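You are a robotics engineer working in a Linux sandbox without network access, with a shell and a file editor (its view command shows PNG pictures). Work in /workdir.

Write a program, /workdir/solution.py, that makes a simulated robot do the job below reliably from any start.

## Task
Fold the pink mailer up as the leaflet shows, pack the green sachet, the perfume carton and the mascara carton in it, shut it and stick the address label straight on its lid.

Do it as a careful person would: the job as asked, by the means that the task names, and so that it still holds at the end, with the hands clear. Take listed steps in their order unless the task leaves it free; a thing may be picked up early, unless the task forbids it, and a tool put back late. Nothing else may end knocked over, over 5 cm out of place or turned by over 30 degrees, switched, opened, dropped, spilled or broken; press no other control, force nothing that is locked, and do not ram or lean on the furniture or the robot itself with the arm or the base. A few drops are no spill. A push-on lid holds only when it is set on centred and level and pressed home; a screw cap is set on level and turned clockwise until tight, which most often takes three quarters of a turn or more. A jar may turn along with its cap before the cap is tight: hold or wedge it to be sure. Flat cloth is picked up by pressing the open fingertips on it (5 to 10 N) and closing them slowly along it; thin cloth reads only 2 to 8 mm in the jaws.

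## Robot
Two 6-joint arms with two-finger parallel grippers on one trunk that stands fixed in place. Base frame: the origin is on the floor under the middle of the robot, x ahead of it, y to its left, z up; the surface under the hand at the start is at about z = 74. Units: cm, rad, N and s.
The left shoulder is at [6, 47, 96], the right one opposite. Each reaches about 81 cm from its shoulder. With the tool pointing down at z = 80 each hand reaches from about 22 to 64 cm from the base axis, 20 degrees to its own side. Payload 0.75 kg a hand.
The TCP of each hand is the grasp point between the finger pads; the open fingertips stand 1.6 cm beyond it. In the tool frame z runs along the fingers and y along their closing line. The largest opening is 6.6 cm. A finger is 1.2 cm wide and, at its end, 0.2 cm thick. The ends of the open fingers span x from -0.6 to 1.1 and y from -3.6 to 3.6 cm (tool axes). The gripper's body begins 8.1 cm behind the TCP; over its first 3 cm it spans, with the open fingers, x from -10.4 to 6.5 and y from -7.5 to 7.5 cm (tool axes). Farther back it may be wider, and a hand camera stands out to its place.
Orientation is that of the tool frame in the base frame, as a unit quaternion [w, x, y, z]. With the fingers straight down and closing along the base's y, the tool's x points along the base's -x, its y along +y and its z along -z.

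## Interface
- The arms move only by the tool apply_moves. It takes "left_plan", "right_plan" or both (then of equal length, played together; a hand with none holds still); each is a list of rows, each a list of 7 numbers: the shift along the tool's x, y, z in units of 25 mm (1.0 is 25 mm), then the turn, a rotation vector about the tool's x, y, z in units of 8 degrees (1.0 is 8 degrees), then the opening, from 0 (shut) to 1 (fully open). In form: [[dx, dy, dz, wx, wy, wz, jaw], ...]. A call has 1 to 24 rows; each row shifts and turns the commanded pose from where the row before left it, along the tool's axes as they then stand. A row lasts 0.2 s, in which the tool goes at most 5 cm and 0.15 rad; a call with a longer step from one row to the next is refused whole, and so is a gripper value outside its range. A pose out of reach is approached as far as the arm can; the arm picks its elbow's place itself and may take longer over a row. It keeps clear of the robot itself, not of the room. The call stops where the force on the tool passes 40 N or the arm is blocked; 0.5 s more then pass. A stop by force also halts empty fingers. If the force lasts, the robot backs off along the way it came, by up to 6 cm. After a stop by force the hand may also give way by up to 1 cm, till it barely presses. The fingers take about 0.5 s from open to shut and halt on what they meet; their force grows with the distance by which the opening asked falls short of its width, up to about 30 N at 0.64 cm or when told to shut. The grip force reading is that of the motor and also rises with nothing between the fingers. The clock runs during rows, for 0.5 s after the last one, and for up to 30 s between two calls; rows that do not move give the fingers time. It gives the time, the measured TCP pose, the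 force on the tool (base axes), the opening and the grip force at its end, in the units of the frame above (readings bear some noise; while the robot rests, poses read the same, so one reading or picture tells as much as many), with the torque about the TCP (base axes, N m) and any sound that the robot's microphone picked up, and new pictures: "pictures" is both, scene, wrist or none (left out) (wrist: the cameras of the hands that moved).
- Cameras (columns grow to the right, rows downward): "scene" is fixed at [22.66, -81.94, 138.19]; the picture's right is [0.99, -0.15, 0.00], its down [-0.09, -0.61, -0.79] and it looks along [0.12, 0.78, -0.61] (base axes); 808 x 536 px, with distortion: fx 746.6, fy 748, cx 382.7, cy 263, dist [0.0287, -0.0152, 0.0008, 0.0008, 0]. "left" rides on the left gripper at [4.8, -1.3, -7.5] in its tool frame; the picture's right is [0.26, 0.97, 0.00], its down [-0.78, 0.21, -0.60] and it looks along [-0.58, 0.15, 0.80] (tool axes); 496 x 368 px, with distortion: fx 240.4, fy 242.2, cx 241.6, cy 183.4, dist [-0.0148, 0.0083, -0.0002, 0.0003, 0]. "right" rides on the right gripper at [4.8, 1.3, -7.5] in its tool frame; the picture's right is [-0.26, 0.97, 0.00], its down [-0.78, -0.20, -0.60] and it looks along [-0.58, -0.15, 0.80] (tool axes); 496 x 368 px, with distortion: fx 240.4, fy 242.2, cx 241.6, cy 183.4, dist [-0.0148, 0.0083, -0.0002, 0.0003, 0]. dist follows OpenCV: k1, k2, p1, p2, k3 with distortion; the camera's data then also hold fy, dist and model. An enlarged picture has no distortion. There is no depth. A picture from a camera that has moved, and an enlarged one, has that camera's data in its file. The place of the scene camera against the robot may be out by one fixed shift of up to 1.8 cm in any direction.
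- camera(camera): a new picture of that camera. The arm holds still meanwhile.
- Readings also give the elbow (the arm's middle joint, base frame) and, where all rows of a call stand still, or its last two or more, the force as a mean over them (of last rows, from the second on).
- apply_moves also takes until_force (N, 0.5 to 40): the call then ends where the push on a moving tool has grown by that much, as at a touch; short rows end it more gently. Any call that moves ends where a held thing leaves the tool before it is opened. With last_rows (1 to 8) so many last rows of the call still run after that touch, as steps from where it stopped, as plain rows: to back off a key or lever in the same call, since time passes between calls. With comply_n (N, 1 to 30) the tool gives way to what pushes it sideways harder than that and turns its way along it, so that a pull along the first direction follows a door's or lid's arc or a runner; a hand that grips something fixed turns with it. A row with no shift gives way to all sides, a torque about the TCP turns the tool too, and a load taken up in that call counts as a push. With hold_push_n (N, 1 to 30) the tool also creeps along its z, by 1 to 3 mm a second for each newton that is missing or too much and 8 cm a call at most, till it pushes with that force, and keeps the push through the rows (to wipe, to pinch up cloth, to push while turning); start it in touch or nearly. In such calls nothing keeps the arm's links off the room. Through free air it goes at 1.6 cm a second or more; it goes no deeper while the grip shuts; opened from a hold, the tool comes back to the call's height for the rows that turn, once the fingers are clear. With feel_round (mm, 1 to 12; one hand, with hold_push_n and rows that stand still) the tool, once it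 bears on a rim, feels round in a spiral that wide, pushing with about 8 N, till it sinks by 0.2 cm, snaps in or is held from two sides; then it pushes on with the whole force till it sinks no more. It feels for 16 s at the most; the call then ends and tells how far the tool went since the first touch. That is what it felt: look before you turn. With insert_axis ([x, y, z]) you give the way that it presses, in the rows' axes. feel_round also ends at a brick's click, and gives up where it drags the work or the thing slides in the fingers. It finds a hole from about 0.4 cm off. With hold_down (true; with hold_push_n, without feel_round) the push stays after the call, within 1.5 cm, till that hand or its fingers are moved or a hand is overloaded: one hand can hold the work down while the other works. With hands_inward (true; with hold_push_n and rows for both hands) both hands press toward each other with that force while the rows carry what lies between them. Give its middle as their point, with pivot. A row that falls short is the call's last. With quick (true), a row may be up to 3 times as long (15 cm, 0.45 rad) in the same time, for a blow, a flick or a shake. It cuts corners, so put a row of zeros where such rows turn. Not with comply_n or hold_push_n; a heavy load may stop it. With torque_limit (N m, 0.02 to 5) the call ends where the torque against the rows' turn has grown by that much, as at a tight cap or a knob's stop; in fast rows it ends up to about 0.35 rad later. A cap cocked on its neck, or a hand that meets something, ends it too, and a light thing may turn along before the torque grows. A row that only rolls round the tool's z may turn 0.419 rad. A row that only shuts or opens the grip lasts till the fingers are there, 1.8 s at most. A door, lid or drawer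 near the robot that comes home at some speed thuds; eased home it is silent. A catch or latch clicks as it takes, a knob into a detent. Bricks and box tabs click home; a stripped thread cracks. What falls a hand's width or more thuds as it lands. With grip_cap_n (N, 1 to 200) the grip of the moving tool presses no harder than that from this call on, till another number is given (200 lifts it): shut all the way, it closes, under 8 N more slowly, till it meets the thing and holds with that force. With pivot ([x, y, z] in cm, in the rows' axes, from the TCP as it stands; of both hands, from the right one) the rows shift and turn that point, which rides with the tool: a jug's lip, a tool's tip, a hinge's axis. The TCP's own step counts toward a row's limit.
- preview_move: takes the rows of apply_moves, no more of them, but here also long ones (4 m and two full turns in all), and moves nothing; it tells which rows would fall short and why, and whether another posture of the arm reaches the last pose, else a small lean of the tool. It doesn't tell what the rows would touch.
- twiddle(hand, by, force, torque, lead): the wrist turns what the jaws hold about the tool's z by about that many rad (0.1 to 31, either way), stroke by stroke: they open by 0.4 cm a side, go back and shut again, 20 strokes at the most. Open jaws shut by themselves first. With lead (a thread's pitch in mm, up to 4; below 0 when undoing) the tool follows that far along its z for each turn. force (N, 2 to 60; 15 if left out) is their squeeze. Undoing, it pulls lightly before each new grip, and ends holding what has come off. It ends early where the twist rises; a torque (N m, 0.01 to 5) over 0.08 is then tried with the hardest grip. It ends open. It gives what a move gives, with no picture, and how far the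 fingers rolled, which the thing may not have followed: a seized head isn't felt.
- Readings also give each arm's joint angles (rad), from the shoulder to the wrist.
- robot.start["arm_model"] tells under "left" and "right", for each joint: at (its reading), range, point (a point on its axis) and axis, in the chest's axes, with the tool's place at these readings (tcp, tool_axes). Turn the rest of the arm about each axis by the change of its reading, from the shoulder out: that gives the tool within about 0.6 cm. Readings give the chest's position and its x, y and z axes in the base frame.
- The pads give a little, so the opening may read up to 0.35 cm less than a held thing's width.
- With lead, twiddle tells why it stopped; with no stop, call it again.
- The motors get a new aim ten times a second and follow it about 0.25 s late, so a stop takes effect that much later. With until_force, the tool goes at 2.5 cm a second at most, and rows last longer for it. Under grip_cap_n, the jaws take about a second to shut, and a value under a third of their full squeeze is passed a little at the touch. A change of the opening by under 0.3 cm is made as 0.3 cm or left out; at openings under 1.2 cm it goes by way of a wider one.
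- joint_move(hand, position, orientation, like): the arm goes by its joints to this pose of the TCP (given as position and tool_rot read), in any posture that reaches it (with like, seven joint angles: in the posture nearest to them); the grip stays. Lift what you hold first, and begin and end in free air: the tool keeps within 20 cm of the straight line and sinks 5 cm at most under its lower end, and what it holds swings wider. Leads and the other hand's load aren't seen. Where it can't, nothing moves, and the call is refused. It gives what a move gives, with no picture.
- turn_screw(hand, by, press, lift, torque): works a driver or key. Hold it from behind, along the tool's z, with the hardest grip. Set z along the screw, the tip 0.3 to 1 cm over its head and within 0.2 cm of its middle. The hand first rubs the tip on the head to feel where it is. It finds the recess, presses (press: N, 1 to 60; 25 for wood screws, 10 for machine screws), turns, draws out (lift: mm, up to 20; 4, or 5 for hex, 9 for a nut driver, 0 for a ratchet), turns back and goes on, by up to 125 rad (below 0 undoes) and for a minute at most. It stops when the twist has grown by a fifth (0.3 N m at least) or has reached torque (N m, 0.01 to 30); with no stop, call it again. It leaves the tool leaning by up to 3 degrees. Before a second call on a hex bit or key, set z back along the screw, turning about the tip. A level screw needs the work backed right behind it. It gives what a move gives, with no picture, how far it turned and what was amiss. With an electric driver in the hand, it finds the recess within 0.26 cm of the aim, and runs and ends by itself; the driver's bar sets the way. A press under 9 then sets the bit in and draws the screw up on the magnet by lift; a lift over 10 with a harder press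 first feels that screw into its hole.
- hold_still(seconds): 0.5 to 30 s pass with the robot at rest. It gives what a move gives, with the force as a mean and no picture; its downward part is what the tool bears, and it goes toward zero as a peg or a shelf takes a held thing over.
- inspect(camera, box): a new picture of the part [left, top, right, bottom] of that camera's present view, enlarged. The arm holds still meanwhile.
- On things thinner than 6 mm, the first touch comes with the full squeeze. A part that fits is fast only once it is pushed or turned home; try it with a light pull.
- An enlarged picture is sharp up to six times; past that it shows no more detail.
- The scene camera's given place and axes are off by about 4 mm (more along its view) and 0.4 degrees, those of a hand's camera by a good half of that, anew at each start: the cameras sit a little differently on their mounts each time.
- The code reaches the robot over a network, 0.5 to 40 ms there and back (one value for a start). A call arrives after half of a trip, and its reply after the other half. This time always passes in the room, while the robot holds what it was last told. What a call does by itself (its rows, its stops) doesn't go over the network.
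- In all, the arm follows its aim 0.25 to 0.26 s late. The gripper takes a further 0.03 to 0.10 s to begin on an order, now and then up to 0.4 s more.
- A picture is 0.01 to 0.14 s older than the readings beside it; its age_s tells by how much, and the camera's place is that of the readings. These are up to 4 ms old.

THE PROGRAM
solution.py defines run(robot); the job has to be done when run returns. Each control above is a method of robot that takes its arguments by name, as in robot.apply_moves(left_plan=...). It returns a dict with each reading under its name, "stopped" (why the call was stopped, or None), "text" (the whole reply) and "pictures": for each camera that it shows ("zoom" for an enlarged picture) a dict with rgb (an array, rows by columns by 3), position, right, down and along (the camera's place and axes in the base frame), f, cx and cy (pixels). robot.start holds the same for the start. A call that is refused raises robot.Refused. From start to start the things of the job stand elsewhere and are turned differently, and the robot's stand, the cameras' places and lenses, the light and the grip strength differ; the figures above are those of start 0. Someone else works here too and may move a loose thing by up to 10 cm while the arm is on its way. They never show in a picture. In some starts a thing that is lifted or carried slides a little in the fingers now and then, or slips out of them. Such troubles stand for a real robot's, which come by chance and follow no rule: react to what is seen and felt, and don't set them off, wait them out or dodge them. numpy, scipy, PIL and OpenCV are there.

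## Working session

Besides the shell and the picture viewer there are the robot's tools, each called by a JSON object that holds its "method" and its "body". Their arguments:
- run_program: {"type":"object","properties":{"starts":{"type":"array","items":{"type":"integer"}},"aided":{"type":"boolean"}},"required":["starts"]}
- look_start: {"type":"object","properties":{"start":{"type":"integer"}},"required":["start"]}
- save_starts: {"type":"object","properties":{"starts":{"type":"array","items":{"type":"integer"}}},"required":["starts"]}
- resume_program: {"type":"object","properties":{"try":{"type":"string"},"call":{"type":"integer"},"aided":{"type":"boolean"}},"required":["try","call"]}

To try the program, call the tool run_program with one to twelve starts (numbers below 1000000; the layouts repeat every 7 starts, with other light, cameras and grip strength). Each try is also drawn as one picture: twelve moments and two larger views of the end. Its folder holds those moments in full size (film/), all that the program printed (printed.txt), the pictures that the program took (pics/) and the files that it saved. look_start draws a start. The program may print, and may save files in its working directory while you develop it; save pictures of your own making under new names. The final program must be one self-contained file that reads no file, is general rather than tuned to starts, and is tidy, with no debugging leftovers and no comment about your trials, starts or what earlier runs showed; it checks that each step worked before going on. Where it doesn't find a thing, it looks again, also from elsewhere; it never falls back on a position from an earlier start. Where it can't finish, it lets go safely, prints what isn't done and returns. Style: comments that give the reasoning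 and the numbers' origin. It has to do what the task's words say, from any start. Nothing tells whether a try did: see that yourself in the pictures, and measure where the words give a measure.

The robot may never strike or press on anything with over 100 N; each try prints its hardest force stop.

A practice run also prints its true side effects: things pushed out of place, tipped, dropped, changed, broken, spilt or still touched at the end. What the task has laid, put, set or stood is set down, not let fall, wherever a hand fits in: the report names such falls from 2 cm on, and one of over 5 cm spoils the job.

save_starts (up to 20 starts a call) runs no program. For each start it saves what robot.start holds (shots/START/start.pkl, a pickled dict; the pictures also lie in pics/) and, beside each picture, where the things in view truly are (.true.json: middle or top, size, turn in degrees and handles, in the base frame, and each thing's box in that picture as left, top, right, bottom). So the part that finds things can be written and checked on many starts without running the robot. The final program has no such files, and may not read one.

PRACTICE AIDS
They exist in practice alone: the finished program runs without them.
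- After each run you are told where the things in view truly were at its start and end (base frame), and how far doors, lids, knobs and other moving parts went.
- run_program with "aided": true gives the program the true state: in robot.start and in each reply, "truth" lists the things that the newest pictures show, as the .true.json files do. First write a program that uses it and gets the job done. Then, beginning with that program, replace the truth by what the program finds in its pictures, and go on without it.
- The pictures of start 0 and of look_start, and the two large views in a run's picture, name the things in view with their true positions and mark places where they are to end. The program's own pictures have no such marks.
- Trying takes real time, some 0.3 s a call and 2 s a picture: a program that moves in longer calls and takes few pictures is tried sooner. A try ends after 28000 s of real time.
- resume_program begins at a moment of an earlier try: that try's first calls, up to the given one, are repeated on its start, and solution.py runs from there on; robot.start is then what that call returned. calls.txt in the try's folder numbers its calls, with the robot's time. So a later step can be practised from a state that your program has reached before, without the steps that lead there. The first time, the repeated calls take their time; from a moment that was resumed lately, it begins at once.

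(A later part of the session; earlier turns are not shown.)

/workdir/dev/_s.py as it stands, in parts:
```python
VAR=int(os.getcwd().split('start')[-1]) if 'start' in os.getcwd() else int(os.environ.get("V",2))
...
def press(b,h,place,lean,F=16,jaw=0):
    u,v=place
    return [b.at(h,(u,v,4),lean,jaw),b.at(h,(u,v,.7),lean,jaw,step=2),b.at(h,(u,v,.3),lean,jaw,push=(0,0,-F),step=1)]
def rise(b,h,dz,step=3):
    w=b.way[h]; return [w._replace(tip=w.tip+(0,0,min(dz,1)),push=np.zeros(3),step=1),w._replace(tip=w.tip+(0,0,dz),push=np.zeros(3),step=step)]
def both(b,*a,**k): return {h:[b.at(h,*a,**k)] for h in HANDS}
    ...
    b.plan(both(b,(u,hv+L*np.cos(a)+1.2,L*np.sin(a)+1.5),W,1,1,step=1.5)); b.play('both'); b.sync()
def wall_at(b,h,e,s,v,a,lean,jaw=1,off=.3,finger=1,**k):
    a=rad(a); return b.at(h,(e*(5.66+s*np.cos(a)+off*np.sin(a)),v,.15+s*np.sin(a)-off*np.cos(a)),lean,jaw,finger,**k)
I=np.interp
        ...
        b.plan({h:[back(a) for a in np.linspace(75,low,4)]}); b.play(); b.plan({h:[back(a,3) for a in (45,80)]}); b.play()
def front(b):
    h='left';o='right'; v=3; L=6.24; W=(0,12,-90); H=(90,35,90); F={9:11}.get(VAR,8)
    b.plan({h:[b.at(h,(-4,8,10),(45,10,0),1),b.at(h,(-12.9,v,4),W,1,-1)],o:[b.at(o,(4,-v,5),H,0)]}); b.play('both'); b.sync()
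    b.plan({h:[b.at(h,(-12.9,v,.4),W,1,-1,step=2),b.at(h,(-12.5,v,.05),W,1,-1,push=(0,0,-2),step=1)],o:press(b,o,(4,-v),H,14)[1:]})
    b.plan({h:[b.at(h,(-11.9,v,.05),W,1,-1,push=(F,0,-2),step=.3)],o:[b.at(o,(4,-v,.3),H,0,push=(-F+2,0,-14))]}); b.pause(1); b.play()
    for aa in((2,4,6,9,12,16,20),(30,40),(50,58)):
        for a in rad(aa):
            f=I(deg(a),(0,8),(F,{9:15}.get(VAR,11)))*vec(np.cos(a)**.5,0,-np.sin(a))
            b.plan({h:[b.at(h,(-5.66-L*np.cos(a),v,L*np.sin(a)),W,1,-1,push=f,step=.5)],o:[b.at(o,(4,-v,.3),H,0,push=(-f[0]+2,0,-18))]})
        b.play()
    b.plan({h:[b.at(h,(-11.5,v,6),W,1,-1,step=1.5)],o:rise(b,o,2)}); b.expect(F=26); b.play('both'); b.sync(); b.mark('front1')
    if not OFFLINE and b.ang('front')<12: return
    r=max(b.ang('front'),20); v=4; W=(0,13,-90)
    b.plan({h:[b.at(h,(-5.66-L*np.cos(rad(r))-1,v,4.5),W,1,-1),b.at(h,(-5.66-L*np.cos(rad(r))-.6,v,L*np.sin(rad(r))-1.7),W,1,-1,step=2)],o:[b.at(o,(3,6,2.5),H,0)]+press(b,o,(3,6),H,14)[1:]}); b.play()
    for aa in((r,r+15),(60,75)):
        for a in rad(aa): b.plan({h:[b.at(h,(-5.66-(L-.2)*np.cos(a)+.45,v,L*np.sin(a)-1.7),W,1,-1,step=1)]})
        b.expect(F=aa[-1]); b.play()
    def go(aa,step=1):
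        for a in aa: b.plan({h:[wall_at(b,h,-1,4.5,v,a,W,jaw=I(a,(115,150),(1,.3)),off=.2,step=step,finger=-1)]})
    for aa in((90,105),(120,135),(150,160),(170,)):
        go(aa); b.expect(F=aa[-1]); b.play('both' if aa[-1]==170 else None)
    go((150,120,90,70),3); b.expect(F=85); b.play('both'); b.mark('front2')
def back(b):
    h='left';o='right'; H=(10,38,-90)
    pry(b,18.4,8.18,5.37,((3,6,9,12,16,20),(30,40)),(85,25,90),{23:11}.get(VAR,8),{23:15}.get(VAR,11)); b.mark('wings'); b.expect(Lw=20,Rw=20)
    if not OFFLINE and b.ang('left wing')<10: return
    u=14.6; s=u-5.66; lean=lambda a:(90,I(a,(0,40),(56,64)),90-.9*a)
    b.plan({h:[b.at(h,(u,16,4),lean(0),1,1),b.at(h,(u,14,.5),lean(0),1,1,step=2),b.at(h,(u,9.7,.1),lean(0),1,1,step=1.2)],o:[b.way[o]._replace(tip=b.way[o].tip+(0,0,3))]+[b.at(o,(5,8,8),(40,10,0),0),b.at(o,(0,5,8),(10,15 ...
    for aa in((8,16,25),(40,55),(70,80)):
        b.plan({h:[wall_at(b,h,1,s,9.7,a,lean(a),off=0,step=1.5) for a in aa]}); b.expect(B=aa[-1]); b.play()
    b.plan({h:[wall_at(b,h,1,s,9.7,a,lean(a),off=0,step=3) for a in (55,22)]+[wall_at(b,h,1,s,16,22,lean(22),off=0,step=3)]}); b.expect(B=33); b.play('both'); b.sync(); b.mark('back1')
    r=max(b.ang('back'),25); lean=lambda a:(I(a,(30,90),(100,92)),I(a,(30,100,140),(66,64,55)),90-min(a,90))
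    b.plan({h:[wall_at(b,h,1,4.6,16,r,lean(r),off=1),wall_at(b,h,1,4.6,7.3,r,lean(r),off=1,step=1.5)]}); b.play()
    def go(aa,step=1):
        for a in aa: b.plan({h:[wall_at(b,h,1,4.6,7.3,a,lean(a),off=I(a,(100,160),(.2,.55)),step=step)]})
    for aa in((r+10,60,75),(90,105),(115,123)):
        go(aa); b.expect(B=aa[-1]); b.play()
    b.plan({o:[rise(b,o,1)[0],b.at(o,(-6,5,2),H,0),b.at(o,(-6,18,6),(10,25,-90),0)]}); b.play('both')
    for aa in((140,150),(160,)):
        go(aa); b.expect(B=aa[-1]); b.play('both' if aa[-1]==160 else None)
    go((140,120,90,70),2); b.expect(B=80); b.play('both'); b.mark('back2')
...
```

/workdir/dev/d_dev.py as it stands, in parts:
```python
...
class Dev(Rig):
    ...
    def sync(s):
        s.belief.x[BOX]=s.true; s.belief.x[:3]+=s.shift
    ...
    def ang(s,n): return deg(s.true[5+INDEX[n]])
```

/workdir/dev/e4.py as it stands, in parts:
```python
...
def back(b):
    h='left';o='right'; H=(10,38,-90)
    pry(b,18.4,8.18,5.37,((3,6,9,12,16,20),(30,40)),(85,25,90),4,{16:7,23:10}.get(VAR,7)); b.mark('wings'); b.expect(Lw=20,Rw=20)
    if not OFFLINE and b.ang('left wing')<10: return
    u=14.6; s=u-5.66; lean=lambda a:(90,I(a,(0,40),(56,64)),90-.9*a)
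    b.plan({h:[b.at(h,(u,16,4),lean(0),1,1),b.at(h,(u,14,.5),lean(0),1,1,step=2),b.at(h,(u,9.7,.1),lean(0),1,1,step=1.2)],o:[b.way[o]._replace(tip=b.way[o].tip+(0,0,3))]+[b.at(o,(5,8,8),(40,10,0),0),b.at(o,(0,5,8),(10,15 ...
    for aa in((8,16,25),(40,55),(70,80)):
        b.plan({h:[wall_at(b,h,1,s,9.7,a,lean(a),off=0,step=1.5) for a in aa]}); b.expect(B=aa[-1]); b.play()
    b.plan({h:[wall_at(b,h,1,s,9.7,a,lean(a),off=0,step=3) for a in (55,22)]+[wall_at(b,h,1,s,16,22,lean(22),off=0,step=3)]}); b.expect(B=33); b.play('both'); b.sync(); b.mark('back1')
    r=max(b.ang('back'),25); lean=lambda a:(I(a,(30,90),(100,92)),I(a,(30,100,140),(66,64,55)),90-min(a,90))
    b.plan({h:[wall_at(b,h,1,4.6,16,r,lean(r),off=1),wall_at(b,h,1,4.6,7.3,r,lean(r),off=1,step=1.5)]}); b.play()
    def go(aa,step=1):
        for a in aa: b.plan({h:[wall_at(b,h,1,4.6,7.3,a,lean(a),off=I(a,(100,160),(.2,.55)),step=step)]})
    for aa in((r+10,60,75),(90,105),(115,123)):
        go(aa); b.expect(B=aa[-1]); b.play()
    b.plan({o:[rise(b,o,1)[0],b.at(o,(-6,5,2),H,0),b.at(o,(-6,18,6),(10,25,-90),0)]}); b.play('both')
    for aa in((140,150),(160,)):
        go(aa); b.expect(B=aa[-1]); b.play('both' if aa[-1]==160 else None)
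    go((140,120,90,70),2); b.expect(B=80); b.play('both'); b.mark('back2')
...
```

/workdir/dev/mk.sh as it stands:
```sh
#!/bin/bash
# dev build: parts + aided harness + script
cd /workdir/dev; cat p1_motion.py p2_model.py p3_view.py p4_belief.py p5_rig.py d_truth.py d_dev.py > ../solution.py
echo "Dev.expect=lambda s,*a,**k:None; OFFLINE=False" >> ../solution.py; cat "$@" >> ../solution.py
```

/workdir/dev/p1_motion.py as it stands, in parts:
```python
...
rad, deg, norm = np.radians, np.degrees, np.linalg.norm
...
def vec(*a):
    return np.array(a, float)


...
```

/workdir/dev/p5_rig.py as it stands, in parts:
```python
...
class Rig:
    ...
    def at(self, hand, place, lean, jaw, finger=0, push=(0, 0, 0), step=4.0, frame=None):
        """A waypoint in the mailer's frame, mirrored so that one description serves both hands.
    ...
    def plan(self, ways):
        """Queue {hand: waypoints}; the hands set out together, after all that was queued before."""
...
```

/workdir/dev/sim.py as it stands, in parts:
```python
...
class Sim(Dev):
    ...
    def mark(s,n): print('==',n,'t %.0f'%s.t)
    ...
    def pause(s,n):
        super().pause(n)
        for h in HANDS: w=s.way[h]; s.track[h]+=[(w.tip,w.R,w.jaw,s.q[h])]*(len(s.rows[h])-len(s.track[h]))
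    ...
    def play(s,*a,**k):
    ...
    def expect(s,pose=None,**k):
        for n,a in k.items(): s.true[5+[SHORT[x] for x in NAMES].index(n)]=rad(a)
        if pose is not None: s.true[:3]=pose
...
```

```bash
cd /workdir; cut -c1-170 runs/018_start2/printed.txt; cut -c1-150 runs/020_start2/printed.txt
```

```text
resume 0.05 front ears
16 31.3 l 8.2 12.8 3.5 F -5 3 2 w6.6; r 8.3 13.0 3.5 F -6 1 3 w6.5; Lfe=24 Lbe=28 Rfe=23 Rbe=31 | 36.7 0.6 4.2
17 33.9 l 8.3 6.6 5.9 F -5 7 0 w6.6; r 8.5 6.8 5.7 F -7 7 1 w6.6; Lfe=24 Lbe=67 Rfe=23 Rbe=103 | 37.0 -0.7 5.0 z74.5 t2
18 35.0 l 8.0 9.8 4.4 F 2 -1 2 w6.6; r 8.2 10.0 4.1 F 2 0 2 w6.5; Lfe=24 Lbe=32 Rfe=23 Rbe=52 | 36.9 -0.5 5.2
19 36.9 l 8.3 6.7 6.0 F -6 6 1 w6.6; r 8.4 6.8 5.7 F -6 5 1 w6.6; Lfe=24 Lbe=68 Rfe=23 Rbe=106 | 37.0 -1.0 4.9
held Lfe=24 Lbe=69 Rfe=23 Rbe=107
21 46.5 l 8.1 9.8 4.4 F 1 -1 2 w6.6; r 8.2 10.0 4.1 F 2 -1 2 w6.5; Lfe=24 Lbe=39 Rfe=23 Rbe=61 | 36.9 -1.0 5.1
22 49.3 l 8.4 4.5 5.1 F -8 8 2 w6.6; r 8.5 4.6 4.8 F -7 7 2 w6.6; Lfe=24 Lbe=96 Rfe=23 Rbe=131 | 37.1 -1.0 5.5
23 50.8 l 8.1 9.7 4.6 F 1 -0 2 w6.6; r 8.2 9.9 4.4 F 1 -0 1 w6.5; Lfe=24 Lbe=46 Rfe=23 Rbe=68 | 36.9 -1.2 5.0
24 53.6 l 8.3 4.4 5.1 F -6 8 2 w6.6; r 8.5 4.7 4.8 F -7 8 2 w6.6; Lfe=24 Lbe=102 Rfe=23 Rbe=126 | 36.9 -0.6 5.5
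held Lfe=24 Lbe=103 Rfe=23 Rbe=128
26 63.6 l 8.1 9.6 4.9 F 1 -1 2 w6.6; r 8.4 9.8 4.8 F 1 -1 3 w6.5; Lfe=24 Lbe=60 Rfe=23 Rbe=72 | 36.8 -0.8 5.0
27 66.7 l 10.2 4.8 2.9 F -6 19 4 w6.6; r 10.3 5.4 2.4 F -12 20 2 w6.6; Lfe=24 Lbe=98 Rfe=23 Rbe=133 | 37.3 -0.5 4.9
28 68.5 l 8.1 9.2 5.1 F 6 -3 -4 w6.6; r 8.3 9.4 4.8 F 7 -4 -4 w6.5; Lfe=24 Lbe=62 Rfe=23 Rbe=76 | 35.6 -1.4 5.2
29 72.2 l 10.8 4.7 1.6 F -9 23 5 w6.6; r 10.9 5.6 1.2 F -12 23 2 w6.5; Lfe=24 Lbe=77 Rfe=23 Rbe=168 | 36.4 -1.3 5.7
30 73.9 l 8.1 9.2 5.2 F 6 -5 -4 w6.6; r 8.2 9.4 4.8 F 8 -4 -4 w6.6; Lfe=24 Lbe=63 Rfe=23 Rbe=86 | 34.3 -2.6 6.9
31 77.7 l 10.5 4.8 1.3 F -8 23 2 w6.6; r 10.9 5.6 1.0 F -12 22 1 w6.5; Lfe=24 Lbe=63 Rfe=23 Rbe=86 | 34.0 -0.2 12.1
held Lfe=24 Lbe=63 Rfe=23 Rbe=86
33 84.9 l 8.2 9.2 5.3 F 6 -4 -4 w6.6; r 8.2 9.5 4.8 F 7 -4 -4 w6.5; Lfe=24 Lbe=63 Rfe=23 Rbe=86 | 32.6 1.0 12.0
rest Lfe=24 Lbe=63 Rfe=23 Rbe=86
1 2.9 l 4.0 13.1 16.0 F 6 -6 -1 w6.6; r 3.9 13.0 16.0 F -7 4 -0 w6.6;  | 37.0 -1.5 5.1
2 6.2 l 4.0 11.9 14.2 F 2 -1 2 w6.6; r 4.0 12.0 13.9 F 0 -2 3 w6.6;  | 37.0 -1.5 5.1
shift [0.43 0.42 0.01]
== mark cal call 2 t 6.2
3 9.5 l 8.4 11.9 5.4 F -4 6 1 w6.6; r 8.5 12.1 5.2 F -7 5 1 w6.6;  | 37.0 -1.5 5.1
4 13.6 l 8.2 8.9 5.5 F -2 7 2 w6.6; r 8.5 9.0 5.4 F 0 6 1 w6.6; Lbe=54 Rbe=55 | 37.0 -1.6 4.9
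5 14.7 l 8.2 10.4 6.6 F 7 -7 -3 w6.6; r 8.4 10.6 6.3 F 9 -4 -4 w6.6; Lbe=23 Rbe=24 | 37.0 -1.6 4.8
6 17.1 l 8.2 12.9 3.5 F -4 4 3 w6.6; r 7.3 3.3 0.2 F -6 2 25 w0.0; Lbe=23 Rbe=24 | 37.0 -1.6 4.8
7 19.4 l 8.3 7.3 6.3 F -6 5 0 w6.6; Lbe=84 Rbe=24 | 37.0 -1.6 4.8
8 20.3 l 8.1 9.9 4.2 F 2 -1 2 w6.6; Lbe=40 Rbe=24 | 37.0 -1.6 4.8
9 21.8 l 8.3 7.2 6.4 F -6 6 2 w6.6; Lbe=85 Rbe=24 | 37.0 -1.6 4.8
held 2 Lbe=86 Rbe=24
11 25.2 l 8.1 9.9 4.2 F 2 -1 3 w6.6; Lbe=46 Rbe=24 | 37.0 -1.6 4.8
12 26.8 l 8.4 7.3 6.4 F -5 5 2 w6.6; Lbe=85 Rbe=24 | 37.0 -1.6 4.8
held 6 Lbe=87 Rbe=24
14 34.3 l 8.1 9.9 4.1 F 0 -1 3 w6.6; Lbe=49 Rbe=24 | 37.0 -1.6 4.8
15 35.9 l 8.4 7.2 6.5 F -6 6 3 w6.6; Lbe=86 Rbe=24 | 37.0 -1.6 4.8
held 20 Lbe=89 Rbe=24
17 57.5 l 8.1 10.1 3.9 F 3 -2 2 w6.6; Lbe=51 Rbe=24 | 37.0 -1.6 4.7
== mark crept call 17 t 57.5
18 60.1 l 8.2 8.5 4.2 F 0 -0 3 w0.0; Lbe=51 Rbe=24 | 37.0 -1.6 4.7
19 62.2 l 8.1 11.7 2.4 F 8 -8 -3 w0.0; Lbe=38 Rbe=24 | 37.0 -1.6 4.7
20 63.2 l 8.0 9.0 4.0 F -8 11 1 w0.0; Lbe=41 Rbe=24 | 37.0 -1.6 4.7
21 65.1 l 8.2 12.2 1.4 F 7 -7 -3 w0.0; Lbe=20 Rbe=24 | 37.0 -1.6 4.7
22 66.2 l 8.1 9.0 4.0 F -7 10 1 w0.0; Lbe=38 Rbe=24 | 37.0 -1.6 4.7
23 68.1 l 8.1 12.5 0.5 F 6 -6 -4 w0.0; Lbe=4 Rbe=24 | 37.0 -1.6 4.7
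24 69.4 l 8.1 9.0 4.0 F -7 10 2 w0.0; Lbe=21 Rbe=24 | 37.0 -1.6 4.7
```

```bash
cd /workdir/dev; python - <<'E'
s=open('lib.py').read()
a=s.index('def pry'); b=s.index('def wall_at')
s=s[:a]+'''def pry_force(a,F,F0=None):
    return I(a,(0,3,10,20,30,45),(F0 or F,F0 or F,F,F,.8*F,.6*F)), I(a,(0,10,20,30,45),(1,1,-1,-1.5,-2))
def pry(b,u,hv,L,stages,W,F=10,F0=8,step=.5):
    b.plan(both(b,(u,hv+L+1,4),W,1,1)); b.play(); b.sync()
    b.plan(both(b,(u,hv+L+1,.4),W,1,1,step=2))
    b.plan(both(b,(u,hv+L+.6,0.05),W,1,1,push=(0,0,-2),step=1))
    b.plan(both(b,(u,hv+L,0.05),W,1,1,push=(0,-F0,-2),step=.3)); b.pause(1)
    for aa in stages:
        for a in rad(aa):
            H,V=pry_force(deg(a),F,F0); b.plan(both(b,(u,hv+L*np.cos(a),L*np.sin(a)),W,1,1,push=(0,-H,V),step=step))
        b.play()
    b.plan(both(b,(u,hv+L*np.cos(a)+1.2,L*np.sin(a)+1.5),W,1,1,step=1.5)); b.play(); b.sync()
'''+s[b:]
open('lib.py','w').write(s)
s=open('e4.py').read()
back=s[s.index('def back(b)'):]
back=back.replace("((3,6,9,12,16,20),(30,40)),(85,25,90),4,{16:7,23:10}.get(VAR,7))","((3,6,9,12,16,20),(30,),(40,48)),(85,25,90),{23:12}.get(VAR,9))").replace("<10: return","<5: return")
front='''def front(b):
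    h='left';o='right'; v=3; L=6.24; W=(0,12,-90); H=(90,35,90); F={9:13}.get(VAR,10)
    b.plan({h:[b.at(h,(-4,8,10),(45,10,0),1),b.at(h,(-12.9,v,4),W,1,-1)],o:[b.at(o,(4,-v,5),H,0)]}); b.play(); b.sync()
    b.plan({h:[b.at(h,(-12.9,v,.4),W,1,-1,step=2),b.at(h,(-12.5,v,.05),W,1,-1,push=(0,0,-2),step=1)],o:press(b,o,(4,-v),H,14)[1:]})
    b.plan({h:[b.at(h,(-11.9,v,.05),W,1,-1,push=(F,0,-2),step=.3)],o:[b.at(o,(4,-v,.3),H,0,push=(-F+3,0,-14))]}); b.pause(1); b.play()
    for aa in((2,4,6,9,12),(16,20),(30,),(40,48)):
        for a in rad(aa):
            f,up=pry_force(deg(a),F)
            b.plan({h:[b.at(h,(-5.66-L*np.cos(a),v,L*np.sin(a)),W,1,-1,push=(f,0,up),step=.5)],o:[b.at(o,(4,-v,.3),H,0,push=(-f+3,0,-16))]})
        b.play()
    b.plan({h:[b.at(h,(-12,v,5),W,1,-1,step=1.5)],o:rise(b,o,2)}); b.expect(F=16); b.play('both'); b.sync(); b.mark('front1')
    r=b.ang('front'); v=4; m=min(1.7,L*np.sin(rad(r))-.1)
    if r<3: return
    b.plan({h:[b.at(h,(-5.66-L*np.cos(rad(r))-1,v,4.5),W,1,-1),b.at(h,(-5.66-L*np.cos(rad(r))-.8,v,L*np.sin(rad(r))-m),W,1,-1,step=2)],o:[b.at(o,(3,6,2.5),H,0)]+press(b,o,(3,6),H,14)[1:]}); b.play()
    for aa in((r,r+5,r+10,r+15),(45,60),(75,)):
        for a in rad(aa):
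            mm=I(deg(a),(35,60),(m,1.7))
            b.plan({h:[b.at(h,(-5.66-L*np.cos(a)+.21*mm-.15*np.sin(a),v,L*np.sin(a)-mm),W,1,-1,push=(4,0,1),step=.7)],o:[b.at(o,(3,6,.3),H,0,push=(-3,0,-14))]})
        b.expect(F=aa[-1]); b.play()
    def go(aa,step=1,f=4):
        for a in aa: b.plan({h:[wall_at(b,h,-1,4.5,v,a,W,jaw=I(a,(115,150),(1,.3)),off=.2,step=step,finger=-1,push=f*vec(np.sin(rad(a)),0,np.cos(rad(a))))]})
    for aa in((90,105),(120,135),(150,160),(170,)):
        go(aa); b.expect(F=aa[-1]); b.play('both' if aa[-1]==170 else None)
    go((150,120,90,70),3,0); b.expect(F=85); b.play('both'); b.mark('front2')
'''
open('e6.py','w').write(front+back)
E
cat lib.py e6.py > _s.py; V=9 python sim.py _s.py 37,-1.5,5;  V=16 python sim.py _s.py 37,-1.5,5; ./mk.sh _s.py
```

```text
start:24 rows 14 
== cal t 3
front:35 rows 26 
front:37 rows 8 [l rail-stand 0.4@2]
front:42 rows 5 
front:42 rows 2 
front:42 rows 3 
front:42 rows 5 
front:43 rows 4 
== front1 t 18
front:46 rows 6 [l rail-stand 0.4@4]
front:51 rows 5 [l fin-F 0.2@4]
front:51 rows 6 [l fin-F 0.2@5]
front:51 rows 3 [l fin-F 0.2@2]
front:55 rows 4 
front:55 rows 2 
front:55 rows 3 
front:55 rows 1 
front:56 rows 4 
== front2 t 29
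start:24 rows 14 
== cal t 3
pry:21 rows 11 
pry:28 rows 12 
pry:28 rows 2 
pry:28 rows 4 [r reach 0.4@3]
pry:29 rows 2 [r reach 0.6@0]
== wings t 12
back:62 rows 24 [l fin-table 0.8@12] [r reach 0.7@0] [r qdot 0.4@18] [l fin-Lw -0.2@23]
back:64 rows 4 [l fin-Lw 0.1@3]
back:64 rows 4 [l fin-Lw 0.7@3]
back:64 rows 4 
back:65 rows 10 
== back1 t 24
back:67 rows 9 [l motor-feeder 0.6@2] [l rail-Lw 0.6@8] [l fin-B 0.5@8] [l fin-Lid 0.7@8] [l fin-Lbe -0.4@8] [l fin-Lw 0.7@8]
back:71 rows 7 [l rail-Lw 0.4@6] [l fin-B 0.1@6] [l fin-Lid 0.4@6] [l fin-Lbe 0.0@6] [l fin-Lw 0.3@6]
back:71 rows 4 [l rail-Lw 0.5@3] [l fin-B 0.5@3] [l fin-Lbe 0.4@3]
back:71 rows 2 [l rail-Lw 0.5@1] [l fin-B 0.7@1] [l fin-Lbe 0.5@1] [l fin-Lw -0.1@1]
back:72 rows 7 [r rail-stand 0.8@2] [l rail-Lw 0.5@6] [l fin-B 0.7@6] [l fin-Lbe 0.5@6] [l fin-Lw -0.1@6]
back:74 rows 3 [l fin-Lbe 0.8@2] [l fin-Lw -0.8@2]
back:74 rows 1 [l fin-Lid 0.1@0] [l fin-Lw -0.6@0]
back:75 rows 7 [l rail-Lw 0.3@6] [l fin-Lbe 0.7@6]
== back2 t 36
```

{"method": "run_program", "body": {"starts": [2,9,16,23], "aided": true}}

```text
start 2: the program ran to its end; ended at 34 s after 19 calls; force stops 0; side effects: swap box is still touched; picture: runs/024_start2/film.png
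truly, at the start (base frame, cm): pink mailer middle [37.0, -1.5, 74.1], turned -85.0 degrees; green sachet middle [46.6, -34.2, 78.4], turned -90.0 degrees; pink mailer inside top [37.4, -1.5, 74.3], turned -85.0 degrees; perfume carton middle [39.1, -34.2, 77.2], turned -87.0 degrees; mascara carton middle [31.6, -34.2, 77.2], turned -81.0 degrees; address label middle [38.8, 37.5, 81.5], turned -105.0 degrees; pink mailer left outer wall middle [35.8, 10.9, 74.1], turned to -0.0 degrees (shut 90.0, open 0.0); pink mailer left front ear middle [27.3, 9.2, 74.1], turned to -0.0 degrees (shut 90.0, open 0.0); pink mailer front wall middle [28.2, -2.3, 74.1], turned to 0.0 degrees (shut 90.0, open 0.0); pink mailer left wall top middle [35.5, 14.4, 74.1], turned to 0.0 degrees (shut 90.0, open 0.0); pink mailer left back ear middle [44.6, 10.7, 74.1], turned to 0.0 degrees (shut 90.0, open 0.0); pink mailer back wall middle [45.7, -0.7, 74.1], turned to -0.0 degrees (shut 90.0, open 0.0); pink mailer left inner wall middle [35.2, 17.8, 74.1], turned to 0.0 degrees (shut 90.0, open 0.0); pink mailer right outer wall middle [38.1, -14.0, 74.1], turned to -0.0 degrees (shut 90.0, open 0.0); pink mailer right front ear middle [29.4, -13.7, 74.1], turned to -0.0 degrees (shut 90.0, open 0.0); pink mailer left lid wing middle [53.4, 10.5, 74.1], turned to 0.0 degrees (shut 90.0, open 0.0)
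truly, at the end (base frame, cm): pink mailer middle [37.9, -1.3, 74.1], turned -90.0 degrees; green sachet middle [46.6, -34.2, 78.4], turned -90.0 degrees; pink mailer inside top [38.3, -1.3, 74.3], turned -90.0 degrees; perfume carton middle [39.1, -34.2, 77.2], turned -87.0 degrees; mascara carton middle [31.6, -34.2, 77.2], turned -81.0 degrees; address label middle [38.8, 37.5, 81.5], turned -105.0 degrees; pink mailer front wall middle [31.4, -1.4, 77.2], turned to 74.9 degrees (shut 90.0, open 0.0); pink mailer right outer wall middle [38.0, -13.8, 74.2], turned to 0.1 degrees (shut 90.0, open 0.0); pink mailer right back ear middle [46.6, -12.8, 74.2], turned to 0.1 degrees (shut 90.0, open 0.0); pink mailer back wall middle [46.7, -1.3, 74.2], turned to 0.0 degrees (shut 90.0, open 0.0); pink mailer right wall top middle [38.0, -17.3, 74.2], turned to -0.1 degrees (shut 90.0, open 0.0); pink mailer right front ear middle [31.2, -12.8, 77.0], turned to -8.6 degrees (shut 90.0, open 0.0); pink mailer left outer wall middle [37.8, 11.2, 74.2], turned to 0.1 degrees (shut 90.0, open 0.0); pink mailer right inner wall middle [38.0, -20.7, 74.2], turned to -0.0 degrees (shut 90.0, open 0.0); pink mailer right lid wing middle [55.5, -11.7, 74.2], turned to 0.0 degrees (shut 90.0, open 0.0); pink mailer left wall top middle [37.8, 14.7, 74.2], turned to -0.0 degrees (shut 90.0, open 0.0)
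truly, parts that move: pink mailer left outer wall turns from 90 (shut) to 0 (open) degrees: -0 at the start, -0 to 0.2 on the way, 0.1 at the end; pink mailer left front ear turns from 90 (shut) to 0 (open) degrees: -0 at the start, -24.6 to -0 on the way, -24.6 at the end; pink mailer front wall turns from 90 (shut) to 0 (open) degrees: 0 at the start, 0 to 146.4 on the way, 74.9 at the end; pink mailer left wall top turns from 90 (shut) to 0 (open) degrees: 0 at the start, 0 to 0 on the way, -0 at the end; pink mailer left back ear turns from 90 (shut) to 0 (open) degrees: 0 at the start, 0 to 0 on the way, 0 at the end; pink mailer back wall turns from 90 (shut) to 0 (open) degrees: -0 at the start, -0 to 1.1 on the way, 0 at the end; pink mailer left inner wall turns from 90 (shut) to 0 (open) degrees: 0 at the start, 0 to 0 on the way, 0 at the end; pink mailer right outer wall turns from 90 (shut) to 0 (open) degrees: -0 at the start, -0 to 0.4 on the way, 0.1 at the end
1 2.9 l 3.9 13.0 16.0 F 6 -6 -1 w6.6; r 4.0 13.0 16.0 F -7 4 -0 w6.6;  | 37.0 -1.5 5.1
2 6.2 l 3.8 11.9 14.2 F 1 -1 2 w6.6; r 3.9 11.9 13.9 F 1 -2 2 w6.6;  | 37.0 -1.5 5.1
shift [0.44 0.42 0.01]
== mark cal call 2 t 6.2
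3 11.7 l -8.1 4.5 6.4 F -2 9 -0 w6.6; r 4.0 -3.0 4.9 F -5 6 2 w0.0;  | 37.0 -1.5 5.1
4 12.6 l -9.6 3.0 4.9 F -2 9 1 w6.6;  | 37.0 -1.5 5.1
5 14.7 l -8.6 3.0 0.8 F -14 9 4 w6.6; r 4.0 -2.8 0.2 F 3 4 19 w0.0;  | 37.0 -1.5 5.1
6 16.2 l -8.5 2.8 1.9 F -9 -5 -6 w6.6; r 4.1 -2.7 0.2 F 3 5 19 w0.0; F=10 | 37.1 -1.5 5.8
7 17.2 l -8.4 2.9 2.6 F -9 -4 -6 w6.6; F=15 | 37.1 -1.5 6.0 z74.2 t1
8 18.3 l -8.0 3.0 3.4 F -9 -1 -6 w6.6; r 4.2 -2.8 0.3 F 5 2 20 w0.0; F=22 | 37.2 -1.5 6.0 z74.2 t1
9 19.8 l -4.3 3.9 5.2 F -0 1 -4 w6.6; r 4.2 -2.8 0.2 F 3 2 22 w0.0; F=5 | 37.2 -1.5 5.5
10 21.3 l -8.7 3.1 5.6 F 3 -10 -2 w6.6; r 3.9 -2.9 1.8 F 7 -5 -5 w0.0; F=5 | 37.0 -1.6 5.6
== mark front1 call 10 t 21.3
11 23.1 l -9.3 4.0 0.9 F 0 -2 3 w6.6; r 3.0 6.2 0.2 F -2 2 18 w0.0; F=5 | 37.0 -1.6 5.5
12 24.7 l -8.3 4.2 2.1 F -4 1 -5 w6.6; r 3.0 6.3 0.2 F -1 1 18 w0.0; F=16 | 37.1 -1.6 5.3
13 26.6 l -6.6 3.9 4.1 F -12 10 2 w6.6; F=40 | 37.4 -1.5 3.6
14 27.7 l -3.9 3.8 5.2 F -7 9 1 w6.6; F=67 | 37.6 -1.5 2.8
15 29.1 l -1.5 3.8 5.6 F -8 8 3 w6.6; F=92 | 37.7 -1.4 2.3
16 30.5 l -0.5 3.8 4.0 F -4 2 6 w4.0; F=123 | 37.7 -1.4 1.6
17 31.6 l -0.2 3.9 3.1 F -7 13 15 w2.0; F=140 Lfe=-9 Rfe=-9 | 37.9 -1.3 0.4
18 32.5 l 0.0 3.8 2.7 F -7 13 20 w2.0; F=146 Lfe=-25 Rfe=-25 | 37.9 -1.3 0.4
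19 34.1 l -4.2 4.0 4.9 F 4 -9 -3 w6.5; F=75 Lfe=-25 Rfe=-9 | 37.9 -1.3 0.4
== mark front2 call 19 t 34.1

start 9: the program ran to its end; ended at 33 s after 19 calls; force stops 0; side effects: swap box is still touched; picture: runs/024_start9/film.png
truly, at the start (base frame, cm): pink mailer middle [37.0, -1.5, 74.1], turned -85.0 degrees; green sachet middle [46.6, -34.2, 78.4], turned -90.0 degrees; pink mailer inside top [37.4, -1.5, 74.3], turned -85.0 degrees; perfume carton middle [39.1, -34.2, 77.2], turned -87.0 degrees; mascara carton middle [31.6, -34.2, 77.2], turned -81.0 degrees; address label middle [38.8, 37.5, 81.5], turned -105.0 degrees; pink mailer left outer wall middle [35.8, 10.9, 74.1], turned to -0.0 degrees (shut 90.0, open 0.0); pink mailer left front ear middle [27.3, 9.2, 74.1], turned to -0.0 degrees (shut 90.0, open 0.0); pink mailer left wall top middle [35.5, 14.4, 74.1], turned to 0.0 degrees (shut 90.0, open 0.0); pink mailer front wall middle [28.2, -2.3, 74.1], turned to 0.0 degrees (shut 90.0, open 0.0); pink mailer left back ear middle [44.6, 10.7, 74.1], turned to 0.0 degrees (shut 90.0, open 0.0); pink mailer right inner wall middle [38.7, -20.9, 74.1], turned to 0.0 degrees (shut 90.0, open 0.0); pink mailer right wall top middle [38.4, -17.4, 74.1], turned to 0.0 degrees (shut 90.0, open 0.0); pink mailer back wall middle [45.7, -0.7, 74.1], turned to -0.0 degrees (shut 90.0, open 0.0); pink mailer left inner wall middle [35.2, 17.8, 74.1], turned to 0.0 degrees (shut 90.0, open 0.0); pink mailer right outer wall middle [38.1, -14.0, 74.1], turned to -0.0 degrees (shut 90.0, open 0.0)
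truly, at the end (base frame, cm): pink mailer middle [37.8, -1.4, 74.1], turned -90.0 degrees; green sachet middle [46.6, -34.2, 78.4], turned -90.0 degrees; pink mailer inside top [38.2, -1.4, 74.3], turned -90.0 degrees; perfume carton middle [39.1, -34.2, 77.2], turned -87.0 degrees; mascara carton middle [31.6, -34.2, 77.2], turned -81.0 degrees; address label middle [38.8, 37.5, 81.5], turned -105.0 degrees; pink mailer front wall middle [31.4, -1.5, 77.2], turned to 75.0 degrees (shut 90.0, open 0.0); pink mailer right outer wall middle [37.9, -13.9, 74.1], turned to 0.0 degrees (shut 90.0, open 0.0); pink mailer right back ear middle [46.6, -12.9, 74.2], turned to 0.1 degrees (shut 90.0, open 0.0); pink mailer back wall middle [46.6, -1.4, 74.1], turned to 0.0 degrees (shut 90.0, open 0.0); pink mailer left front ear middle [30.9, 10.0, 77.0], turned to -9.3 degrees (shut 90.0, open 0.0); pink mailer right wall top middle [37.9, -17.4, 74.2], turned to -0.0 degrees (shut 90.0, open 0.0); pink mailer right front ear middle [31.1, -12.9, 77.0], turned to -9.3 degrees (shut 90.0, open 0.0); pink mailer left outer wall middle [37.7, 11.1, 74.2], turned to 0.1 degrees (shut 90.0, open 0.0); pink mailer right inner wall middle [37.9, -20.8, 74.2], turned to 0.0 degrees (shut 90.0, open 0.0); pink mailer right lid wing middle [55.4, -11.8, 74.2], turned to 0.0 degrees (shut 90.0, open 0.0)
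truly, parts that move: pink mailer left outer wall turns from 90 (shut) to 0 (open) degrees: -0 at the start, -0 to 0.2 on the way, 0.1 at the end; pink mailer left front ear turns from 90 (shut) to 0 (open) degrees: -0 at the start, -25.2 to -0 on the way, -9.3 at the end; pink mailer left wall top turns from 90 (shut) to 0 (open) degrees: 0 at the start, 0 to 0 on the way, -0 at the end; pink mailer front wall turns from 90 (shut) to 0 (open) degrees: 0 at the start, 0 to 146.6 on the way, 75 at the end; pink mailer left back ear turns from 90 (shut) to 0 (open) degrees: 0 at the start, 0 to 0 on the way, 0 at the end; pink mailer right inner wall turns from 90 (shut) to 0 (open) degrees: 0 at the start, 0 to 0 on the way, 0 at the end; pink mailer right wall top turns from 90 (shut) to 0 (open) degrees: 0 at the start, 0 to 0 on the way, -0 at the end; pink mailer back wall turns from 90 (shut) to 0 (open) degrees: -0 at the start, -0 to 0.1 on the way, 0 at the end
1 2.5 l 4.1 13.3 16.0 F 6 -7 -1 w6.6; r 3.9 12.8 16.0 F -7 3 0 w6.6;  | 37.0 -1.5 5.1
2 5.8 l 3.9 11.9 14.3 F 1 0 2 w6.6; r 4.0 11.9 14.0 F 1 -1 3 w6.6;  | 37.0 -1.5 5.1
shift [0.61 0.36 0.01]
== mark cal call 2 t 5.8
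3 11.3 l -8.0 4.6 6.5 F -2 8 2 w6.6; r 4.1 -3.0 5.1 F -7 6 3 w0.0;  | 37.0 -1.5 5.1
4 12.2 l -9.6 3.2 4.9 F -3 8 1 w6.6;  | 37.0 -1.5 5.1
5 14.4 l -8.5 3.3 0.8 F -18 12 4 w6.6; r 4.0 -2.7 0.2 F 7 4 19 w0.0;  | 37.0 -1.5 5.2
6 15.9 l -8.5 3.2 1.7 F -15 4 -5 w6.6; r 4.0 -2.8 0.2 F 7 3 21 w0.0; F=9 | 37.1 -1.5 5.4
7 16.9 l -8.4 3.2 2.3 F -14 1 -5 w6.6; F=14 | 37.1 -1.5 5.4
8 18.0 l -8.0 3.2 3.4 F -12 3 -4 w6.6; r 4.0 -2.8 0.3 F 1 5 22 w0.0; F=25 | 37.1 -1.5 5.4
9 19.5 l -3.7 4.3 5.3 F -1 0 -4 w6.6; r 4.0 -2.8 0.2 F -2 7 21 w0.0; F=6 | 37.1 -1.5 5.4
10 21.0 l -8.6 3.2 5.6 F 3 -10 -2 w6.6; r 3.8 -3.0 2.0 F 7 -6 -4 w0.0; F=6 | 36.9 -1.6 5.3
== mark front1 call 10 t 21.0
11 22.8 l -9.3 4.1 1.0 F 1 -2 2 w6.6; r 3.0 6.1 0.3 F -2 2 20 w0.0; F=6 | 36.9 -1.6 5.3
12 24.3 l -8.3 4.3 2.2 F -5 2 -5 w6.6; r 3.0 6.1 0.2 F 2 1 17 w0.0; F=18 | 37.0 -1.6 5.2
13 26.3 l -6.4 4.0 4.3 F -10 9 1 w6.6; F=42 | 37.4 -1.6 3.7
14 27.4 l -3.8 3.8 5.4 F -8 7 2 w6.6; F=69 | 37.5 -1.6 3.0
15 28.7 l -1.4 3.8 5.7 F -8 8 4 w6.6; F=95 | 37.5 -1.6 2.6
16 29.6 l -0.3 4.0 4.3 F -4 4 6 w4.0; F=125 | 37.7 -1.5 1.6
17 30.8 l -0.1 3.9 3.2 F -5 10 15 w2.0; F=140 Lfe=-8 Rfe=-8 | 37.8 -1.4 0.3
18 31.7 l 0.2 3.9 2.8 F -6 12 20 w2.0; F=147 Lfe=-25 Rfe=-25 | 37.8 -1.4 0.3
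19 33.2 l -4.1 4.1 4.9 F 4 -9 -3 w6.6; F=75 Lfe=-9 Rfe=-9 | 37.8 -1.4 0.3
== mark front2 call 19 t 33.2

start 16: the program ran to its end; ended at 16 s after 7 calls; force stops 0; side effects: none; picture: runs/024_start16/film.png
truly, at the start (base frame, cm): pink mailer middle [37.0, -1.5, 74.1], turned -85.0 degrees; green sachet middle [46.6, -34.2, 78.4], turned -90.0 degrees; pink mailer inside top [37.4, -1.5, 74.3], turned -85.0 degrees; perfume carton middle [39.1, -34.2, 77.2], turned -87.0 degrees; mascara carton middle [31.6, -34.2, 77.2], turned -81.0 degrees; address label middle [38.8, 37.5, 81.5], turned -105.0 degrees; sample block middle [38.6, -34.2, 75.2], turned -90.0 degrees; pink mailer front wall middle [28.2, -2.3, 74.1], turned to 0.0 degrees (shut 90.0, open 0.0); pink mailer left front ear middle [27.3, 9.2, 74.1], turned to -0.0 degrees (shut 90.0, open 0.0); pink mailer right inner wall middle [38.7, -20.9, 74.1], turned to 0.0 degrees (shut 90.0, open 0.0); pink mailer left outer wall middle [35.8, 10.9, 74.1], turned to -0.0 degrees (shut 90.0, open 0.0); pink mailer right wall top middle [38.4, -17.4, 74.1], turned to 0.0 degrees (shut 90.0, open 0.0); pink mailer left wall top middle [35.5, 14.4, 74.1], turned to 0.0 degrees (shut 90.0, open 0.0); pink mailer right front ear middle [29.4, -13.7, 74.1], turned to -0.0 degrees (shut 90.0, open 0.0); pink mailer left inner wall middle [35.2, 17.8, 74.1], turned to 0.0 degrees (shut 90.0, open 0.0); pink mailer back wall middle [45.7, -0.7, 74.1], turned to -0.0 degrees (shut 90.0, open 0.0)
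truly, at the end (base frame, cm): pink mailer middle [37.0, -1.5, 74.2], turned -85.0 degrees; green sachet middle [46.6, -34.2, 78.4], turned -90.0 degrees; pink mailer inside top [37.4, -1.5, 74.3], turned -85.0 degrees; perfume carton middle [39.1, -34.2, 77.2], turned -87.0 degrees; mascara carton middle [31.6, -34.2, 77.2], turned -81.0 degrees; address label middle [38.8, 37.5, 81.5], turned -105.0 degrees; pink mailer right lid wing middle [55.3, -10.5, 74.3], turned to 4.3 degrees (shut 90.0, open 0.0); pink mailer left lid wing middle [53.5, 10.5, 74.3], turned to 4.3 degrees (shut 90.0, open 0.0); pink mailer right back ear middle [46.6, -12.2, 74.2], turned to 0.0 degrees (shut 90.0, open 0.0); pink mailer left back ear middle [44.6, 10.7, 74.2], turned to 0.0 degrees (shut 90.0, open 0.0); pink mailer lid middle [54.4, 0.0, 74.2], turned to -0.0 degrees (shut 90.0, open 0.0); pink mailer tuck flap middle [62.6, 0.7, 74.1], turned to 0.0 degrees (shut 90.0, open 0.0); pink mailer back wall middle [45.8, -0.7, 74.2], turned to 0.0 degrees (shut 90.0, open 0.0); pink mailer right outer wall middle [38.1, -14.0, 74.2], turned to 0.0 degrees (shut 90.0, open 0.0); pink mailer left outer wall middle [35.9, 10.9, 74.2], turned to 0.0 degrees (shut 90.0, open 0.0); pink mailer right wall top middle [38.4, -17.4, 74.2], turned to -0.0 degrees (shut 90.0, open 0.0)
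truly, parts that move: pink mailer front wall turns from 90 (shut) to 0 (open) degrees: 0 at the start, 0 to 0 on the way, 0 at the end; pink mailer left front ear turns from 90 (shut) to 0 (open) degrees: -0 at the start, -0 to -0 on the way, -0 at the end; pink mailer right inner wall turns from 90 (shut) to 0 (open) degrees: 0 at the start, 0 to 0 on the way, 0 at the end; pink mailer left outer wall turns from 90 (shut) to 0 (open) degrees: -0 at the start, -0 to -0 on the way, 0 at the end; pink mailer right wall top turns from 90 (shut) to 0 (open) degrees: 0 at the start, 0 to 0 on the way, -0 at the end; pink mailer left wall top turns from 90 (shut) to 0 (open) degrees: 0 at the start, 0 to 0 on the way, -0 at the end; pink mailer right front ear turns from 90 (shut) to 0 (open) degrees: -0 at the start, -0 to -0 on the way, -0 at the end; pink mailer left inner wall turns from 90 (shut) to 0 (open) degrees: 0 at the start, 0 to 0 on the way, 0 at the end
1 2.9 l 3.9 13.1 16.1 F 1 -2 3 w6.6; r 4.2 13.1 16.0 F -6 4 -0 w6.6;  | 37.0 -1.5 5.1
2 6.4 l 3.8 11.9 14.1 F 1 -1 2 w6.6; r 4.0 12.0 14.0 F 1 -0 2 w6.6;  | 37.0 -1.5 5.1
shift [0.67 0.44 0.  ]
== mark cal call 2 t 6.4
3 9.5 l 18.3 11.6 5.2 F -8 5 2 w6.6; r 18.8 11.6 5.1 F -12 5 1 w6.6;  | 37.0 -1.5 5.1
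4 12.6 l 18.4 10.4 2.6 F -0 9 -4 w6.6; r 18.8 10.6 2.8 F -1 10 -3 w6.6; Lw=14 Rw=16 | 37.1 -1.7 4.7
5 13.6 l 16.3 7.2 4.0 F -2 -0 -4 w6.6; r 16.4 6.2 3.8 F -0 -1 -4 w6.6; Lw=4 Rw=4 | 37.0 -1.5 4.9
6 15.0 l 16.8 6.9 5.3 F -4 4 -1 w6.6; r 17.3 6.2 5.3 F -12 6 0 w6.6; Lw=4 Rw=4 | 37.0 -1.5 4.9
7 16.0 l 18.3 10.0 6.5 F 11 -7 -3 w6.6; r 18.5 10.4 5.6 F 2 -1 -4 w6.6; Lw=4 Rw=4 | 37.0 -1.5 5.0
== mark wings call 7 t 16.0

start 23: the program ran to its end; ended at 42 s after 21 calls; force stops 0; side effects: none; picture: runs/024_start23/film.png
truly, at the start (base frame, cm): pink mailer middle [37.0, -1.5, 74.1], turned -85.0 degrees; green sachet middle [46.6, -34.2, 78.4], turned -90.0 degrees; pink mailer inside top [37.4, -1.5, 74.3], turned -85.0 degrees; perfume carton middle [39.1, -34.2, 77.2], turned -87.0 degrees; mascara carton middle [31.6, -34.2, 77.2], turned -81.0 degrees; address label middle [38.8, 37.5, 81.5], turned -105.0 degrees; pink mailer left outer wall middle [35.8, 10.9, 74.1], turned to -0.0 degrees (shut 90.0, open 0.0); pink mailer front wall middle [28.2, -2.3, 74.1], turned to 0.0 degrees (shut 90.0, open 0.0); pink mailer left front ear middle [27.3, 9.2, 74.1], turned to -0.0 degrees (shut 90.0, open 0.0); pink mailer left wall top middle [35.5, 14.4, 74.1], turned to 0.0 degrees (shut 90.0, open 0.0); pink mailer back wall middle [45.7, -0.7, 74.1], turned to -0.0 degrees (shut 90.0, open 0.0); pink mailer left back ear middle [44.6, 10.7, 74.1], turned to 0.0 degrees (shut 90.0, open 0.0); pink mailer left inner wall middle [35.2, 17.8, 74.1], turned to 0.0 degrees (shut 90.0, open 0.0); pink mailer right outer wall middle [38.1, -14.0, 74.1], turned to -0.0 degrees (shut 90.0, open 0.0); pink mailer right front ear middle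 [29.4, -13.7, 74.1], turned to -0.0 degrees (shut 90.0, open 0.0); pink mailer right back ear middle [46.6, -12.2, 74.1], turned to 0.0 degrees (shut 90.0, open 0.0)
truly, at the end (base frame, cm): pink mailer middle [36.8, -1.5, 74.1], turned -85.0 degrees; green sachet middle [46.6, -34.2, 78.4], turned -90.0 degrees; pink mailer inside top [37.2, -1.4, 74.3], turned -85.0 degrees; perfume carton middle [39.1, -34.2, 77.2], turned -87.0 degrees; mascara carton middle [31.6, -34.2, 77.2], turned -81.0 degrees; address label middle [38.8, 37.5, 81.5], turned -105.0 degrees; pink mailer left back ear middle [44.5, 10.7, 74.2], turned to 0.0 degrees (shut 90.0, open 0.0); pink mailer left outer wall middle [35.8, 11.0, 74.2], turned to 0.1 degrees (shut 90.0, open 0.0); pink mailer right front ear middle [29.1, -13.6, 74.2], turned to 0.1 degrees (shut 90.0, open 0.0); pink mailer right inner wall middle [38.4, -20.8, 74.2], turned to -0.0 degrees (shut 90.0, open 0.0); pink mailer right wall top middle [38.1, -17.4, 74.2], turned to -0.0 degrees (shut 90.0, open 0.0); pink mailer left wall top middle [35.5, 14.5, 74.2], turned to -0.0 degrees (shut 90.0, open 0.0); pink mailer back wall middle [45.6, -0.7, 74.2], turned to 0.5 degrees (shut 90.0, open 0.0); pink mailer right outer wall middle [37.8, -13.9, 74.2], turned to 0.2 degrees (shut 90.0, open 0.0); pink mailer left inner wall middle [35.2, 17.9, 74.2], turned to -0.0 degrees (shut 90.0, open 0.0); pink mailer left lid wing middle [53.4, 10.3, 75.2], turned to 24.5 degrees (shut 90.0, open 0.0)
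truly, parts that move: pink mailer left outer wall turns from 90 (shut) to 0 (open) degrees: -0 at the start, -0 to 0.1 on the way, 0.1 at the end; pink mailer front wall turns from 90 (shut) to 0 (open) degrees: 0 at the start, 0 to 2.3 on the way, 1.2 at the end; pink mailer left front ear turns from 90 (shut) to 0 (open) degrees: -0 at the start, -0 to -0 on the way, 0 at the end; pink mailer left wall top turns from 90 (shut) to 0 (open) degrees: 0 at the start, 0 to 0 on the way, -0 at the end; pink mailer back wall turns from 90 (shut) to 0 (open) degrees: -0 at the start, -0 to 11.6 on the way, 0.5 at the end; pink mailer left back ear turns from 90 (shut) to 0 (open) degrees: 0 at the start, 0 to 0.1 on the way, 0 at the end; pink mailer left inner wall turns from 90 (shut) to 0 (open) degrees: 0 at the start, 0 to 0 on the way, -0 at the end; pink mailer right outer wall turns from 90 (shut) to 0 (open) degrees: -0 at the start, -0 to 0.5 on the way, 0.2 at the end
1 2.9 l 3.9 13.2 16.1 F 6 -7 -1 w6.6; r 3.9 12.9 16.0 F -7 3 0 w6.6;  | 37.0 -1.5 5.1
2 6.2 l 3.8 11.9 14.4 F 1 -1 3 w6.6; r 3.8 11.8 14.0 F 1 -1 2 w6.6;  | 37.0 -1.5 5.1
shift [ 0.66  0.1  -0.  ]
== mark cal call 2 t 6.2
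3 9.5 l 18.4 11.6 5.4 F -8 6 2 w6.6; r 18.6 11.6 5.2 F -12 6 2 w6.6;  | 37.0 -1.5 5.1
4 12.4 l 18.4 10.3 2.7 F -1 13 -2 w6.6; r 19.0 10.6 3.0 F 3 13 -1 w6.6; Lw=14 Rw=18 | 37.1 -1.8 5.0
5 13.4 l 18.4 9.7 4.0 F -4 12 1 w6.6; r 19.1 10.2 3.9 F 1 11 -0 w6.6; Lw=29 Rw=28 | 37.1 -1.8 5.0
6 14.8 l 18.4 8.1 6.0 F -4 9 1 w6.6; r 19.1 8.8 5.6 F -8 11 5 w6.6; Lw=56 Rw=50 | 37.1 -1.8 5.0
7 15.7 l 18.3 9.9 6.5 F 11 -6 -3 w6.6; r 18.5 9.8 6.2 F 15 -7 -2 w6.6; Lw=25 Rw=21 | 36.8 -1.5 4.9
== mark wings call 7 t 15.7
8 21.1 l 14.4 7.6 3.0 F -6 4 3 w6.6; r -4.1 4.1 0.2 F 0 2 9 w0.0; Lw=25 Rw=21 | 36.8 -1.5 4.7
9 21.9 r -4.1 4.1 0.2 F -5 6 19 w0.0; Lw=25 Rw=21 | 36.8 -1.5 4.7
10 23.2 l 12.3 8.3 6.1 F 8 -3 -7 w6.6; F=2 B=12 Lid=3 Lw=36 Rw=21 | 36.8 -1.5 5.0 z74.4 t2
11 24.5 l 8.1 8.5 9.4 F 6 -3 -5 w6.6; Lid=3 Lw=24 Rw=21 | 36.8 -1.5 4.7
12 25.9 l 4.1 9.2 10.0 F 6 -3 -4 w6.6; Lid=3 Lw=24 Rw=21 | 36.8 -1.5 4.7
13 28.6 l 12.6 14.4 6.2 F 6 -2 -4 w6.6; Lid=3 Lw=24 Rw=21 | 36.8 -1.5 4.7
== mark back1 call 13 t 28.6
14 30.8 l 8.6 6.0 4.2 F -6 4 4 w6.6; Lw=24 Rw=21 | 36.8 -1.4 4.6
15 32.9 l 3.7 7.0 5.5 F 5 -2 -5 w6.6; Lw=24 Rw=21 | 36.8 -1.4 4.6
16 34.2 l 1.4 7.3 4.8 F 5 -3 -6 w6.6; Lw=24 Rw=21 | 36.8 -1.4 4.6
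17 35.2 l 0.1 7.3 4.4 F 4 -2 -6 w6.6; Lw=24 Rw=21 | 36.8 -1.4 4.6
18 37.3 r -5.9 17.9 6.2 F 4 -4 -4 w0.0; Lw=24 Rw=21 | 36.8 -1.5 4.8
19 38.5 l -1.4 7.3 3.3 F 1 -1 2 w6.6; Lw=24 Rw=21 | 36.8 -1.5 4.8
20 39.4 l -1.7 7.3 2.5 F 2 -1 4 w6.6; Lw=24 Rw=21 | 36.8 -1.5 4.8
21 41.5 l 4.3 6.9 5.7 F -5 3 3 w6.6; Lw=24 Rw=21 | 36.8 -1.5 4.8
== mark back2 call 21 t 41.5
```

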